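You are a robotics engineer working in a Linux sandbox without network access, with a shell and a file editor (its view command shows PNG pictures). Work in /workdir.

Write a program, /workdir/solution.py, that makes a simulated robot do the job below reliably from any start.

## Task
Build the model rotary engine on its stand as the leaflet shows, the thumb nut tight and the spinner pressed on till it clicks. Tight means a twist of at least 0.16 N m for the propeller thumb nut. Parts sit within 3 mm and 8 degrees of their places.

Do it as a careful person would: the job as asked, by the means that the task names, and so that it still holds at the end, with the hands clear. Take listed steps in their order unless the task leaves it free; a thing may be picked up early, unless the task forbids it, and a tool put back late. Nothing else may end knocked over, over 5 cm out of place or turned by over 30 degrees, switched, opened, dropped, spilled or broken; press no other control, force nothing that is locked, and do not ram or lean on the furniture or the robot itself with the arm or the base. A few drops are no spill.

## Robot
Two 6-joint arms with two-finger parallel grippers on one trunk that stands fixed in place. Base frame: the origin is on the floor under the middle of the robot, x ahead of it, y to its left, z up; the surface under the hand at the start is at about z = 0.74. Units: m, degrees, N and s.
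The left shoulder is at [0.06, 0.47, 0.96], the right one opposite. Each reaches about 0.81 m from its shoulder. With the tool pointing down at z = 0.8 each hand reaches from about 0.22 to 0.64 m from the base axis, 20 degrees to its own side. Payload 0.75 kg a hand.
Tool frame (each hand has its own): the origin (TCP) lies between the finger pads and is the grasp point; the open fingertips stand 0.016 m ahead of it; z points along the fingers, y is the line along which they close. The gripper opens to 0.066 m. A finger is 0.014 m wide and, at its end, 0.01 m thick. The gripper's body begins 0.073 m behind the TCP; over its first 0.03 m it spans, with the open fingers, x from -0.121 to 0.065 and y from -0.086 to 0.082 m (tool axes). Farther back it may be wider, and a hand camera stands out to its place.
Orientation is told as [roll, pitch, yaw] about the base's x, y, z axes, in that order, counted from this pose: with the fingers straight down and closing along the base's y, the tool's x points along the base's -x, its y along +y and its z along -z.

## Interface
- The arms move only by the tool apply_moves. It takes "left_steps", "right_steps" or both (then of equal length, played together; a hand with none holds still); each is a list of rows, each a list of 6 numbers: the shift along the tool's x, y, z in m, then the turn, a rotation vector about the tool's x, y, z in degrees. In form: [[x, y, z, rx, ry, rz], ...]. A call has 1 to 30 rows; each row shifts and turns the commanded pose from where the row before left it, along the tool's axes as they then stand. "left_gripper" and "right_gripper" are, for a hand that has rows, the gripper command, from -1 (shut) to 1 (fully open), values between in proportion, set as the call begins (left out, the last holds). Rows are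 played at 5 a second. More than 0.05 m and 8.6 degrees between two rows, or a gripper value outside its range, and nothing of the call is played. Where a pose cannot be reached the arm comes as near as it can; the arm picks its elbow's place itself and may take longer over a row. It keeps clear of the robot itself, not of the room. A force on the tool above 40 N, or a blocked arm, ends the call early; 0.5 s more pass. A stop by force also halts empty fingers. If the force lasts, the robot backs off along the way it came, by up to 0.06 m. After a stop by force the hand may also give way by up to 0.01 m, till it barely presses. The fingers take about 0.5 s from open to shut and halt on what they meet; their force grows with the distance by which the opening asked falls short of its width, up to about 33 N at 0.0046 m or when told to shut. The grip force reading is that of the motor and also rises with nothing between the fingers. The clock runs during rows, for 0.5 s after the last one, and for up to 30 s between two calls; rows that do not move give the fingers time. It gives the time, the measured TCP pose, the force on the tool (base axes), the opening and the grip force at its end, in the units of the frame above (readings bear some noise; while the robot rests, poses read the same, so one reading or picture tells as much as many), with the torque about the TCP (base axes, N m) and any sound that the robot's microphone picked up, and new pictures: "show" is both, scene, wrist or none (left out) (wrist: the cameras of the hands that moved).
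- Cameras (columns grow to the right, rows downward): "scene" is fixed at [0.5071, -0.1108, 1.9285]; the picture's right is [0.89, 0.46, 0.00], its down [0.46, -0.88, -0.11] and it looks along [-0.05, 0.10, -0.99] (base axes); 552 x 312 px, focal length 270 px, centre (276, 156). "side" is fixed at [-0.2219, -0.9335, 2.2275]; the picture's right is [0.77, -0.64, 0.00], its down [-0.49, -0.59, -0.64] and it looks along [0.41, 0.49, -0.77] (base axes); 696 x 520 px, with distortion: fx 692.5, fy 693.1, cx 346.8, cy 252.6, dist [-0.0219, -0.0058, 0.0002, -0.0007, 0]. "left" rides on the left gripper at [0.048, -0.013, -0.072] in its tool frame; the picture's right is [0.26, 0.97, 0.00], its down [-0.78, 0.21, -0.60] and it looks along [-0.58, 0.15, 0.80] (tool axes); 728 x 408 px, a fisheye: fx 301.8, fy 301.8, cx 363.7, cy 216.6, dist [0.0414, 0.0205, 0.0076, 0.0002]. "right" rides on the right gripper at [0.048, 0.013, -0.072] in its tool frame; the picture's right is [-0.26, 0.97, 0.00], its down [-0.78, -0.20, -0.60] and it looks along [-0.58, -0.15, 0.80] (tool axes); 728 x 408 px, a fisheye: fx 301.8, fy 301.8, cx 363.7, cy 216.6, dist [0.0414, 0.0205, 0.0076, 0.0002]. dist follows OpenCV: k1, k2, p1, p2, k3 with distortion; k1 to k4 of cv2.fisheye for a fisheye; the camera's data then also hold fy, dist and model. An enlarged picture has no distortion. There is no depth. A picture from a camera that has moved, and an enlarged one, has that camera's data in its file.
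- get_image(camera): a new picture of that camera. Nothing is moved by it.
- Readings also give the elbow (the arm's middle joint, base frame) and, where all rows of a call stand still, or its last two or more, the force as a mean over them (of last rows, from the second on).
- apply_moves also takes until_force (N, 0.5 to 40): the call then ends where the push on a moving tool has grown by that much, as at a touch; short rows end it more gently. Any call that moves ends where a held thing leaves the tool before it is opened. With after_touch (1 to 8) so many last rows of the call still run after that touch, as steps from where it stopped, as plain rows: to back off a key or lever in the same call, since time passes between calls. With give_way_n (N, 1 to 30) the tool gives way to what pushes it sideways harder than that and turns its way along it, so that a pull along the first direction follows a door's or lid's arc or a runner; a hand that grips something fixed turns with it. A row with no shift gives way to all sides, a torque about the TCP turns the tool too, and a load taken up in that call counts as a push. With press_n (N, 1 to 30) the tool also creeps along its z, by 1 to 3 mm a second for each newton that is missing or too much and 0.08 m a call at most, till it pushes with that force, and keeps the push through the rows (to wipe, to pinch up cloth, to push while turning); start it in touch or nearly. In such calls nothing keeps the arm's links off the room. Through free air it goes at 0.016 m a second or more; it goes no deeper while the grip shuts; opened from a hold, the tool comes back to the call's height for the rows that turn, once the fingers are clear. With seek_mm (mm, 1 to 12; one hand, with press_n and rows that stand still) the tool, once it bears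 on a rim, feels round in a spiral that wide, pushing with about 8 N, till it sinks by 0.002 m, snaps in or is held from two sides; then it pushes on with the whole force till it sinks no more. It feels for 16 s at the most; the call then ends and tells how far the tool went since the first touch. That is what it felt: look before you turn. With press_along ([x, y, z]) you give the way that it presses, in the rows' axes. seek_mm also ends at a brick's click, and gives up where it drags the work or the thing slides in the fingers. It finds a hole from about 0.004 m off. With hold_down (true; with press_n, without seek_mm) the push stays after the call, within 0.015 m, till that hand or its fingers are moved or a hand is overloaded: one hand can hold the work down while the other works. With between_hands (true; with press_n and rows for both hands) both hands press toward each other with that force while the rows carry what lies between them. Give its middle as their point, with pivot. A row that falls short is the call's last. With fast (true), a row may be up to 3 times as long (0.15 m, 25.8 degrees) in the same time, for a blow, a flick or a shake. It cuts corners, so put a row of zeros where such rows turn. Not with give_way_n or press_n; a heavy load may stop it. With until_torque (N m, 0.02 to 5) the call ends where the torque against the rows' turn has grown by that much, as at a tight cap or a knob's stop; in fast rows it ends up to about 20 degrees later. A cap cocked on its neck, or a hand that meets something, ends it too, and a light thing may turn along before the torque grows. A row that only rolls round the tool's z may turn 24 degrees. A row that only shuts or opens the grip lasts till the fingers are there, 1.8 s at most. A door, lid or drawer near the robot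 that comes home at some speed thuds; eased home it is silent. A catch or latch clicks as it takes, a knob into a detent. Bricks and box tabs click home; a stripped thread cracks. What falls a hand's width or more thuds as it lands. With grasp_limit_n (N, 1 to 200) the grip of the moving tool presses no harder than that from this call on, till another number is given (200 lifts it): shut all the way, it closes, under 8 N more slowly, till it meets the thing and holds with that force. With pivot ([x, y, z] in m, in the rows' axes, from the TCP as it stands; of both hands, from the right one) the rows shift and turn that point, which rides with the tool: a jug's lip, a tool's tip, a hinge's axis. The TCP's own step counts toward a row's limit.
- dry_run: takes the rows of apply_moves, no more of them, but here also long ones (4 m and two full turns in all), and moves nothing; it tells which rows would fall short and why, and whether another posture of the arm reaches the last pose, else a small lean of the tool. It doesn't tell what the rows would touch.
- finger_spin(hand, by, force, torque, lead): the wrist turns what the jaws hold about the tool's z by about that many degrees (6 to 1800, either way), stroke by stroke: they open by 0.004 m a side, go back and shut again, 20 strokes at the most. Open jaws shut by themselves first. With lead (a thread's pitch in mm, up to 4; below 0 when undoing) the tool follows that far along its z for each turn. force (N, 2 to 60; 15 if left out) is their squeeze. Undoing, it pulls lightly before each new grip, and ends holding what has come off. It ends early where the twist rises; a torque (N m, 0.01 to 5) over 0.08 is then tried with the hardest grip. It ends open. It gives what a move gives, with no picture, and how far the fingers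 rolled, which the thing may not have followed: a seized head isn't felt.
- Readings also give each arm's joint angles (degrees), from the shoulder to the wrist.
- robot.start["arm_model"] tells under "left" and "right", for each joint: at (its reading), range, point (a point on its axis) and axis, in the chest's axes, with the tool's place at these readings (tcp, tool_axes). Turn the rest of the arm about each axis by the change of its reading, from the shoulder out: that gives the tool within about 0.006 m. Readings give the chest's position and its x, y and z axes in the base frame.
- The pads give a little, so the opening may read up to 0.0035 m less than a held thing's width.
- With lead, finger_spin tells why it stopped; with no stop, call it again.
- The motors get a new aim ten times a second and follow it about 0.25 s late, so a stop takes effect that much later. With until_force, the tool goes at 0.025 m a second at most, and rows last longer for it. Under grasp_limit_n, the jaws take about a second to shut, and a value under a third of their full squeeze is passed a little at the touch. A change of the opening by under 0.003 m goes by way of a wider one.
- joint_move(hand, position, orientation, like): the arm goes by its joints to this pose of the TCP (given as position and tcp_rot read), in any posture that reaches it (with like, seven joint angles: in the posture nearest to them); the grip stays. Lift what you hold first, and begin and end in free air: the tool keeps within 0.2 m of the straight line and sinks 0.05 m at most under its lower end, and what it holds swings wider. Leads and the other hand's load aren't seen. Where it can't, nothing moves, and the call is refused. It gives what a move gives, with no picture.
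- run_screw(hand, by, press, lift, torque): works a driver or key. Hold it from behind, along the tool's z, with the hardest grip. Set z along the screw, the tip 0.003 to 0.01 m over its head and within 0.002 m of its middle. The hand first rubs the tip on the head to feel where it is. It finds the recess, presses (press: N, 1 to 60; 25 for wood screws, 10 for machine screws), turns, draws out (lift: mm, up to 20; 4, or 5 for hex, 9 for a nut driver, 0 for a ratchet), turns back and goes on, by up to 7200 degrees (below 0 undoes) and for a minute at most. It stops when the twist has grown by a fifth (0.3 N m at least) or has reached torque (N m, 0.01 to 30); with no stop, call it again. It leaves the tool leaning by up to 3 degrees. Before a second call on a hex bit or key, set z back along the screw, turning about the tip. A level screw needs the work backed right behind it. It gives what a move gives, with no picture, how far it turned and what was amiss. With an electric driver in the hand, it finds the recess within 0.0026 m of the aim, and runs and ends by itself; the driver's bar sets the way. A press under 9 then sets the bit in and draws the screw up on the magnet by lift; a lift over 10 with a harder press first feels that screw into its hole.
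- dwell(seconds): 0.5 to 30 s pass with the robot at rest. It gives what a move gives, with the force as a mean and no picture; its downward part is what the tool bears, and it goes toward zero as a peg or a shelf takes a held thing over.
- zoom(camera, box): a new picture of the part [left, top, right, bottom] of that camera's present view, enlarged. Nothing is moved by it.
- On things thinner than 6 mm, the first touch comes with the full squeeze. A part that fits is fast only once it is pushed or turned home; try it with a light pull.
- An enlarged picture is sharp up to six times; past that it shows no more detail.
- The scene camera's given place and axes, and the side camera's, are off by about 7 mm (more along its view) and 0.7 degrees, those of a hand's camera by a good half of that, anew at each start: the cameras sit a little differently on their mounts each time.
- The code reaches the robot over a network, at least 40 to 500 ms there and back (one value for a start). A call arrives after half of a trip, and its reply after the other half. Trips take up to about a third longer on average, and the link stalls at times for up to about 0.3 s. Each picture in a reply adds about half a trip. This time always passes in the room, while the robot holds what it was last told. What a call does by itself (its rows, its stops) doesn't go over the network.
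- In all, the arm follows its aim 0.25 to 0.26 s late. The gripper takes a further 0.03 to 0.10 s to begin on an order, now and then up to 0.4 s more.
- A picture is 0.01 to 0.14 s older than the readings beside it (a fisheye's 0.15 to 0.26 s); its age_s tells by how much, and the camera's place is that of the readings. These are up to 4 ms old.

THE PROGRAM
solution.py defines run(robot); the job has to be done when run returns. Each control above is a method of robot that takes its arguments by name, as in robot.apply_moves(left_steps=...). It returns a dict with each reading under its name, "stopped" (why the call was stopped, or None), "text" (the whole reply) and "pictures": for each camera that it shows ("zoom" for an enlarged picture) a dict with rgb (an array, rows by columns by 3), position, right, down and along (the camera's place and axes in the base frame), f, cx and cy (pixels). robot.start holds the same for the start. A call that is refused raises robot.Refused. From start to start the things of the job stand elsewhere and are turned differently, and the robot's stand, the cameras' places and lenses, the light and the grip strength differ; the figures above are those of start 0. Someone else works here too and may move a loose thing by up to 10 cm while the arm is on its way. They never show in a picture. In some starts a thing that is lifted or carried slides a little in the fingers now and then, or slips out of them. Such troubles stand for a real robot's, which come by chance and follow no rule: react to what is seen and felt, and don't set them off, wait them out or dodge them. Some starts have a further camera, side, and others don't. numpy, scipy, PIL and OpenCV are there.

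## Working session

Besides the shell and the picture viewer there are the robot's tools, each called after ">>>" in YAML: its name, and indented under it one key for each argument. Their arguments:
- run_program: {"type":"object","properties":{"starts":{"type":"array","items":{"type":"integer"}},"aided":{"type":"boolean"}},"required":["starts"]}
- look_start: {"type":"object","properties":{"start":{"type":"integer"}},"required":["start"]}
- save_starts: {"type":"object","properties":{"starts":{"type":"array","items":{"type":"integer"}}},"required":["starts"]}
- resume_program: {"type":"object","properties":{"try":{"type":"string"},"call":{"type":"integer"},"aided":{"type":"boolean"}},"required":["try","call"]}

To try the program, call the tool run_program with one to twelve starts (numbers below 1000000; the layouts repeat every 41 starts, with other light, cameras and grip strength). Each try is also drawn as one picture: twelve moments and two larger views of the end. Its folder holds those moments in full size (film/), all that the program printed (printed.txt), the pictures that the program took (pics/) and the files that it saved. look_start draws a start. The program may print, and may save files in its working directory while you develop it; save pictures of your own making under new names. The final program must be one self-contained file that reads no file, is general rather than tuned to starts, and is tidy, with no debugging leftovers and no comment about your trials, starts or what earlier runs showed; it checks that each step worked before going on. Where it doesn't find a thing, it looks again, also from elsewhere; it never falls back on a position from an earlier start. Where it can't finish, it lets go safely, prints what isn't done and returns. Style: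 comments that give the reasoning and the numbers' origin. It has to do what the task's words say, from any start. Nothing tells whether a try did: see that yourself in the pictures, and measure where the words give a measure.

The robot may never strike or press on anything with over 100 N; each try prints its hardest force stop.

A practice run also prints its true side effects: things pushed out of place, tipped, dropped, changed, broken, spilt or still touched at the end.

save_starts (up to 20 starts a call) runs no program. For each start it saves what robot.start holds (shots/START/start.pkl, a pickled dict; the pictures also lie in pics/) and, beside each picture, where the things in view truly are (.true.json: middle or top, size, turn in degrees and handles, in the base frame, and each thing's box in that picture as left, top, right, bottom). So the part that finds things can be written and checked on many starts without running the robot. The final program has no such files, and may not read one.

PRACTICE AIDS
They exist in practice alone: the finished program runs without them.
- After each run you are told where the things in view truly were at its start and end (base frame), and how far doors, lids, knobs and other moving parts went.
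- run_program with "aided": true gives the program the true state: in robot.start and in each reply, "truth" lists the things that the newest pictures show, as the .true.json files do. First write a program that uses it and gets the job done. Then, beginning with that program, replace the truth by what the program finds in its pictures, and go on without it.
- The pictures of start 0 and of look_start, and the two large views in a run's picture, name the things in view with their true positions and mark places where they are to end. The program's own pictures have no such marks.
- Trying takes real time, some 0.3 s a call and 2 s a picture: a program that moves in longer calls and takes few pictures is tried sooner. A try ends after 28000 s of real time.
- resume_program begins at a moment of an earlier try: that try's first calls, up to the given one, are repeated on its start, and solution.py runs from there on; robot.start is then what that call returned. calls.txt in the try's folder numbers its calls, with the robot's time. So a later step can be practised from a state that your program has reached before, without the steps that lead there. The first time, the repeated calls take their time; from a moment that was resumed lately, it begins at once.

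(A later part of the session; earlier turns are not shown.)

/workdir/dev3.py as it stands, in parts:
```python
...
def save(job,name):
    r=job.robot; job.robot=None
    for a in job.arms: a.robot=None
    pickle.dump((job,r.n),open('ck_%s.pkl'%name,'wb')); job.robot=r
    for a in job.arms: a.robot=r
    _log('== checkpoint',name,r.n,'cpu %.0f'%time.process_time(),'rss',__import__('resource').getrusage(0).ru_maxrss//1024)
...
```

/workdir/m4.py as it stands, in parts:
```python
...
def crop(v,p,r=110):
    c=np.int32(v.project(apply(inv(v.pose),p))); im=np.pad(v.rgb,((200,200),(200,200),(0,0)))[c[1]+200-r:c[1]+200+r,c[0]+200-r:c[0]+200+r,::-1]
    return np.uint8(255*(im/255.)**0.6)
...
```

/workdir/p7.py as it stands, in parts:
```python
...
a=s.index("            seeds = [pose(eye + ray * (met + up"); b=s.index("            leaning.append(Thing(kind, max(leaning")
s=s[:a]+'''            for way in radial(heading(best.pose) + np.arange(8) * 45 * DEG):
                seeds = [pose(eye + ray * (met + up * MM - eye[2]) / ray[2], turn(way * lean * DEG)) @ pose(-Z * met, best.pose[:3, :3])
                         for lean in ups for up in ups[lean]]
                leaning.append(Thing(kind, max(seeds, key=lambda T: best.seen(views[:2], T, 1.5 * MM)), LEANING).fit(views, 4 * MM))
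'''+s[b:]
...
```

>>> run_program:
  starts: [614,618,640,643]

```text
start 614: the program ran to its end; ended at 3925 s after 2322 calls; force stops 0; side effects: none; picture: runs/037_start614/film.png
truly, at the start (base frame, m): mounting ring middle [0.617, 0.075, 0.755], turned -68.0 degrees; intake pipe ring middle [0.558, 0.398, 0.757], turned -90.0 degrees; crankcase middle [0.585, -0.099, 0.759], turned -90.0 degrees; finned cylinder middle [0.395, 0.253, 0.763], turned 174.0 degrees; finned cylinder middle [0.487, 0.266, 0.763], turned 47.0 degrees; finned cylinder middle [0.363, 0.305, 0.763], turned 157.0 degrees; finned cylinder middle [0.352, 0.537, 0.753], turned -34.0 degrees; finned cylinder middle [0.685, 0.355, 0.754], turned -120.0 degrees; finned cylinder middle [0.517, 0.195, 0.763], turned -145.0 degrees; finned cylinder middle [0.428, 0.492, 0.763], turned 1.0 degrees; finned cylinder middle [0.603, 0.171, 0.763], turned -9.0 degrees; finned cylinder middle [0.449, 0.186, 0.763], turned 53.0 degrees; crankcase cover middle [0.49, -0.058, 0.754], turned -26.0 degrees; push rod ring middle [0.611, -0.258, 0.756], turned 29.0 degrees; propeller boss middle [0.398, -0.072, 0.754], turned 38.0 degrees; wooden propeller middle [0.342, 0.075, 0.765], turned -90.0 degrees
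truly, at the end (base frame, m): mounting ring middle [0.503, 0.076, 0.781], turned -108.0 degrees; intake pipe ring middle [0.503, 0.074, 0.795], turned -90.0 degrees; crankcase middle [0.503, 0.077, 0.813], turned -90.0 degrees; finned cylinder middle [0.503, 0.023, 0.818], turned -90.0 degrees; finned cylinder middle [0.458, 0.101, 0.818], turned 150.0 degrees; finned cylinder middle [0.548, 0.102, 0.818], turned 30.0 degrees; finned cylinder middle [0.554, 0.066, 0.818], turned -10.0 degrees; finned cylinder middle [0.521, 0.124, 0.818], turned 70.0 degrees; finned cylinder middle [0.469, 0.036, 0.818], turned -130.0 degrees; finned cylinder middle [0.452, 0.066, 0.818], turned -170.0 degrees; finned cylinder middle [0.486, 0.125, 0.818], turned 110.0 degrees; finned cylinder middle [0.536, 0.035, 0.818], turned -50.0 degrees; crankcase cover middle [0.503, 0.077, 0.828], turned -91.0 degrees; push rod ring middle [0.506, 0.076, 0.84], turned 29.0 degrees; propeller boss middle [0.503, 0.075, 0.852], turned 35.0 degrees; wooden propeller middle [0.503, 0.075, 0.864], turned 90.0 degrees
Step: room round the stand
Step: mounting ring
Step: intake pipe ring
Step: crankcase
Step: cylinder 1
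Step: cylinder 2
Step: cylinder 3
Step: cylinder 4
Step: cylinder 5
Step: cylinder 6
Step: cylinder 7
Step: cylinder 8
Step: cylinder 9
Step: crankcase cover
Step: push rod ring
Step: propeller boss
Step: propeller
Step: washer
Step: thumb nut
Step: spinner
  Beginning this step anew, because the right arm was stopped: stopped in row 4 (right hand): the held thing left the tool; the commanded pose is now the measured one.
The engine is built.

start 618: the program ran to its end; ended at 2892 s after 2045 calls; force stops 0; side effects: none; picture: runs/037_start618/film.png
truly, at the start (base frame, m): mounting ring middle [0.601, 0.149, 0.755], turned -103.0 degrees; intake pipe ring middle [0.645, 0.398, 0.757], turned -29.0 degrees; crankcase middle [0.585, -0.149, 0.759], turned -90.0 degrees; finned cylinder middle [0.321, 0.431, 0.763], turned 84.0 degrees; finned cylinder middle [0.319, 0.371, 0.763], turned 20.0 degrees; finned cylinder middle [0.5, 0.21, 0.763], turned 109.0 degrees; finned cylinder middle [0.492, 0.493, 0.749], turned -156.0 degrees; finned cylinder middle [0.374, 0.437, 0.763], turned 71.0 degrees; finned cylinder middle [0.523, 0.14, 0.763], turned -108.0 degrees; finned cylinder middle [0.435, 0.414, 0.763], turned -90.0 degrees; finned cylinder middle [0.45, 0.144, 0.763], turned -5.0 degrees; finned cylinder middle [0.364, 0.26, 0.763], turned -19.0 degrees; crankcase cover middle [0.415, -0.125, 0.754], turned 114.0 degrees; push rod ring middle [0.649, -0.344, 0.756], turned -44.0 degrees; propeller boss middle [0.415, -0.386, 0.754], turned 163.0 degrees; wooden propeller middle [0.298, 0.036, 0.756], turned -90.0 degrees
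truly, at the end (base frame, m): mounting ring middle [0.506, 0.023, 0.781], turned -112.0 degrees; intake pipe ring middle [0.506, 0.021, 0.795], turned -89.0 degrees; crankcase middle [0.506, 0.024, 0.813], turned -90.0 degrees; finned cylinder middle [0.551, 0.049, 0.818], turned 30.0 degrees; finned cylinder middle [0.472, -0.017, 0.818], turned -130.0 degrees; finned cylinder middle [0.506, -0.029, 0.818], turned -90.0 degrees; finned cylinder middle [0.487, 0.072, 0.818], turned 110.0 degrees; finned cylinder middle [0.455, 0.013, 0.818], turned -170.0 degrees; finned cylinder middle [0.523, 0.072, 0.818], turned 70.0 degrees; finned cylinder middle [0.46, 0.049, 0.818], turned 150.0 degrees; finned cylinder middle [0.557, 0.015, 0.818], turned -10.0 degrees; finned cylinder middle [0.54, -0.016, 0.818], turned -50.0 degrees; crankcase cover middle [0.505, 0.023, 0.828], turned 30.0 degrees; push rod ring middle [0.508, 0.024, 0.84], turned 30.0 degrees; propeller boss middle [0.506, 0.023, 0.852], turned 96.0 degrees; wooden propeller middle [0.506, 0.023, 0.864], turned -174.0 degrees
Step: room round the stand
Step: mounting ring
Step: intake pipe ring
Step: crankcase
Step: cylinder 1
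Step: cylinder 2
Step: cylinder 3
Step: cylinder 4
Step: cylinder 5
Step: cylinder 6
Step: cylinder 7
Step: cylinder 8
Step: cylinder 9
Step: crankcase cover
Step: push rod ring
Step: propeller boss
Step: propeller
Step: washer
Step: thumb nut
Step: spinner
The engine is built.

start 640: the program ran to its end; ended at 4752 s after 2820 calls; force stops 0; side effects: none; picture: runs/037_start640/film.png
truly, at the start (base frame, m): mounting ring middle [0.567, 0.246, 0.755], turned -32.0 degrees; intake pipe ring middle [0.624, 0.499, 0.757], turned 144.0 degrees; crankcase middle [0.635, -0.049, 0.759], turned -90.0 degrees; finned cylinder middle [0.442, 0.582, 0.754], turned -139.0 degrees; finned cylinder middle [0.401, 0.459, 0.763], turned 9.0 degrees; finned cylinder middle [0.355, 0.34, 0.763], turned 104.0 degrees; finned cylinder middle [0.491, 0.241, 0.763], turned 81.0 degrees; finned cylinder middle [0.571, 0.321, 0.763], turned -50.0 degrees; finned cylinder middle [0.433, 0.28, 0.763], turned -5.0 degrees; finned cylinder middle [0.392, 0.583, 0.749], turned 139.0 degrees; finned cylinder middle [0.478, 0.452, 0.763], turned 2.0 degrees; finned cylinder middle [0.429, 0.375, 0.763], turned -108.0 degrees; crankcase cover middle [0.468, -0.015, 0.754], turned -169.0 degrees; push rod ring middle [0.668, -0.244, 0.756], turned 50.0 degrees; propeller boss middle [0.43, -0.096, 0.754], turned 101.0 degrees; wooden propeller middle [0.392, 0.125, 0.765], turned -90.0 degrees
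truly, at the end (base frame, m): mounting ring middle [0.544, 0.12, 0.781], turned -33.0 degrees; intake pipe ring middle [0.546, 0.121, 0.795], turned 17.0 degrees; crankcase middle [0.543, 0.12, 0.813], turned 18.0 degrees; finned cylinder middle [0.571, 0.164, 0.818], turned 58.0 degrees; finned cylinder middle [0.593, 0.137, 0.818], turned 18.0 degrees; finned cylinder middle [0.592, 0.101, 0.818], turned -22.0 degrees; finned cylinder middle [0.534, 0.069, 0.818], turned -102.0 degrees; finned cylinder middle [0.536, 0.172, 0.818], turned 98.0 degrees; finned cylinder middle [0.503, 0.088, 0.818], turned -142.0 degrees; finned cylinder middle [0.569, 0.074, 0.818], turned -62.0 degrees; finned cylinder middle [0.492, 0.121, 0.818], turned 178.0 degrees; finned cylinder middle [0.505, 0.154, 0.818], turned 138.0 degrees; crankcase cover middle [0.545, 0.119, 0.828], turned 138.0 degrees; push rod ring middle [0.543, 0.118, 0.84], turned -102.0 degrees; propeller boss middle [0.544, 0.12, 0.852], turned -144.0 degrees; wooden propeller middle [0.544, 0.12, 0.864], turned 150.0 degrees
Step: room round the stand
Step: mounting ring
Step: intake pipe ring
Step: crankcase
Step: cylinder 1
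Step: cylinder 2
Step: cylinder 3
Step: cylinder 4
Step: cylinder 5
Step: cylinder 6
Step: cylinder 7
Step: cylinder 8
Step: cylinder 9
Step: crankcase cover
Step: push rod ring
Step: propeller boss
Step: propeller
Step: washer
Step: thumb nut
  Beginning this step anew, because the thumb nut slipped out of the fingers.
  Beginning this step anew, because the thumb nut does not get tight.
Step: spinner
The engine is built.

start 643: the program ran to its end; ended at 3533 s after 2118 calls; force stops 0; side effects: none; picture: runs/037_start643/film.png
truly, at the start (base frame, m): mounting ring middle [0.614, 0.234, 0.755], turned -84.0 degrees; intake pipe ring middle [0.644, 0.498, 0.757], turned -115.0 degrees; crankcase middle [0.585, -0.049, 0.759], turned -90.0 degrees; finned cylinder middle [0.328, 0.577, 0.75], turned 155.0 degrees; finned cylinder middle [0.3, 0.414, 0.763], turned 127.0 degrees; finned cylinder middle [0.484, 0.262, 0.763], turned 159.0 degrees; finned cylinder middle [0.309, 0.321, 0.763], turned -59.0 degrees; finned cylinder middle [0.38, 0.422, 0.763], turned -90.0 degrees; finned cylinder middle [0.488, 0.339, 0.763], turned 12.0 degrees; finned cylinder middle [0.435, 0.514, 0.763], turned -90.0 degrees; finned cylinder middle [0.435, 0.422, 0.763], turned -90.0 degrees; finned cylinder middle [0.407, 0.304, 0.763], turned 169.0 degrees; crankcase cover middle [0.436, -0.091, 0.754], turned -20.0 degrees; push rod ring middle [0.597, -0.247, 0.756], turned -162.0 degrees; propeller boss middle [0.347, -0.068, 0.754], turned -146.0 degrees; wooden propeller middle [0.392, -0.039, 0.756], turned -91.0 degrees
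truly, at the end (base frame, m): mounting ring middle [0.505, 0.125, 0.781], turned -104.0 degrees; intake pipe ring middle [0.504, 0.126, 0.795], turned 151.0 degrees; crankcase middle [0.505, 0.124, 0.813], turned 31.0 degrees; finned cylinder middle [0.523, 0.174, 0.818], turned 71.0 degrees; finned cylinder middle [0.55, 0.152, 0.818], turned 31.0 degrees; finned cylinder middle [0.507, 0.073, 0.818], turned -89.0 degrees; finned cylinder middle [0.488, 0.174, 0.818], turned 111.0 degrees; finned cylinder middle [0.54, 0.086, 0.818], turned -49.0 degrees; finned cylinder middle [0.46, 0.151, 0.818], turned 151.0 degrees; finned cylinder middle [0.473, 0.085, 0.818], turned -129.0 degrees; finned cylinder middle [0.557, 0.116, 0.818], turned -9.0 degrees; finned cylinder middle [0.455, 0.115, 0.818], turned -169.0 degrees; crankcase cover middle [0.506, 0.126, 0.828], turned -90.0 degrees; push rod ring middle [0.504, 0.126, 0.84], turned 151.0 degrees; propeller boss middle [0.506, 0.124, 0.852], turned -116.0 degrees; wooden propeller middle [0.506, 0.125, 0.864], turned 110.0 degrees
Step: room round the stand
Step: mounting ring
Step: intake pipe ring
Step: crankcase
  Beginning this step anew, because the crankcase slipped out of the fingers.
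  Beginning this step anew, because the crankcase slipped out of the fingers.
Step: cylinder 1
Step: cylinder 2
Step: cylinder 3
Step: cylinder 4
Step: cylinder 5
Step: cylinder 6
Step: cylinder 7
Step: cylinder 8
Step: cylinder 9
Step: crankcase cover
Step: push rod ring
Step: propeller boss
Step: propeller
Step: washer
Step: thumb nut
Step: spinner
The engine is built.
```

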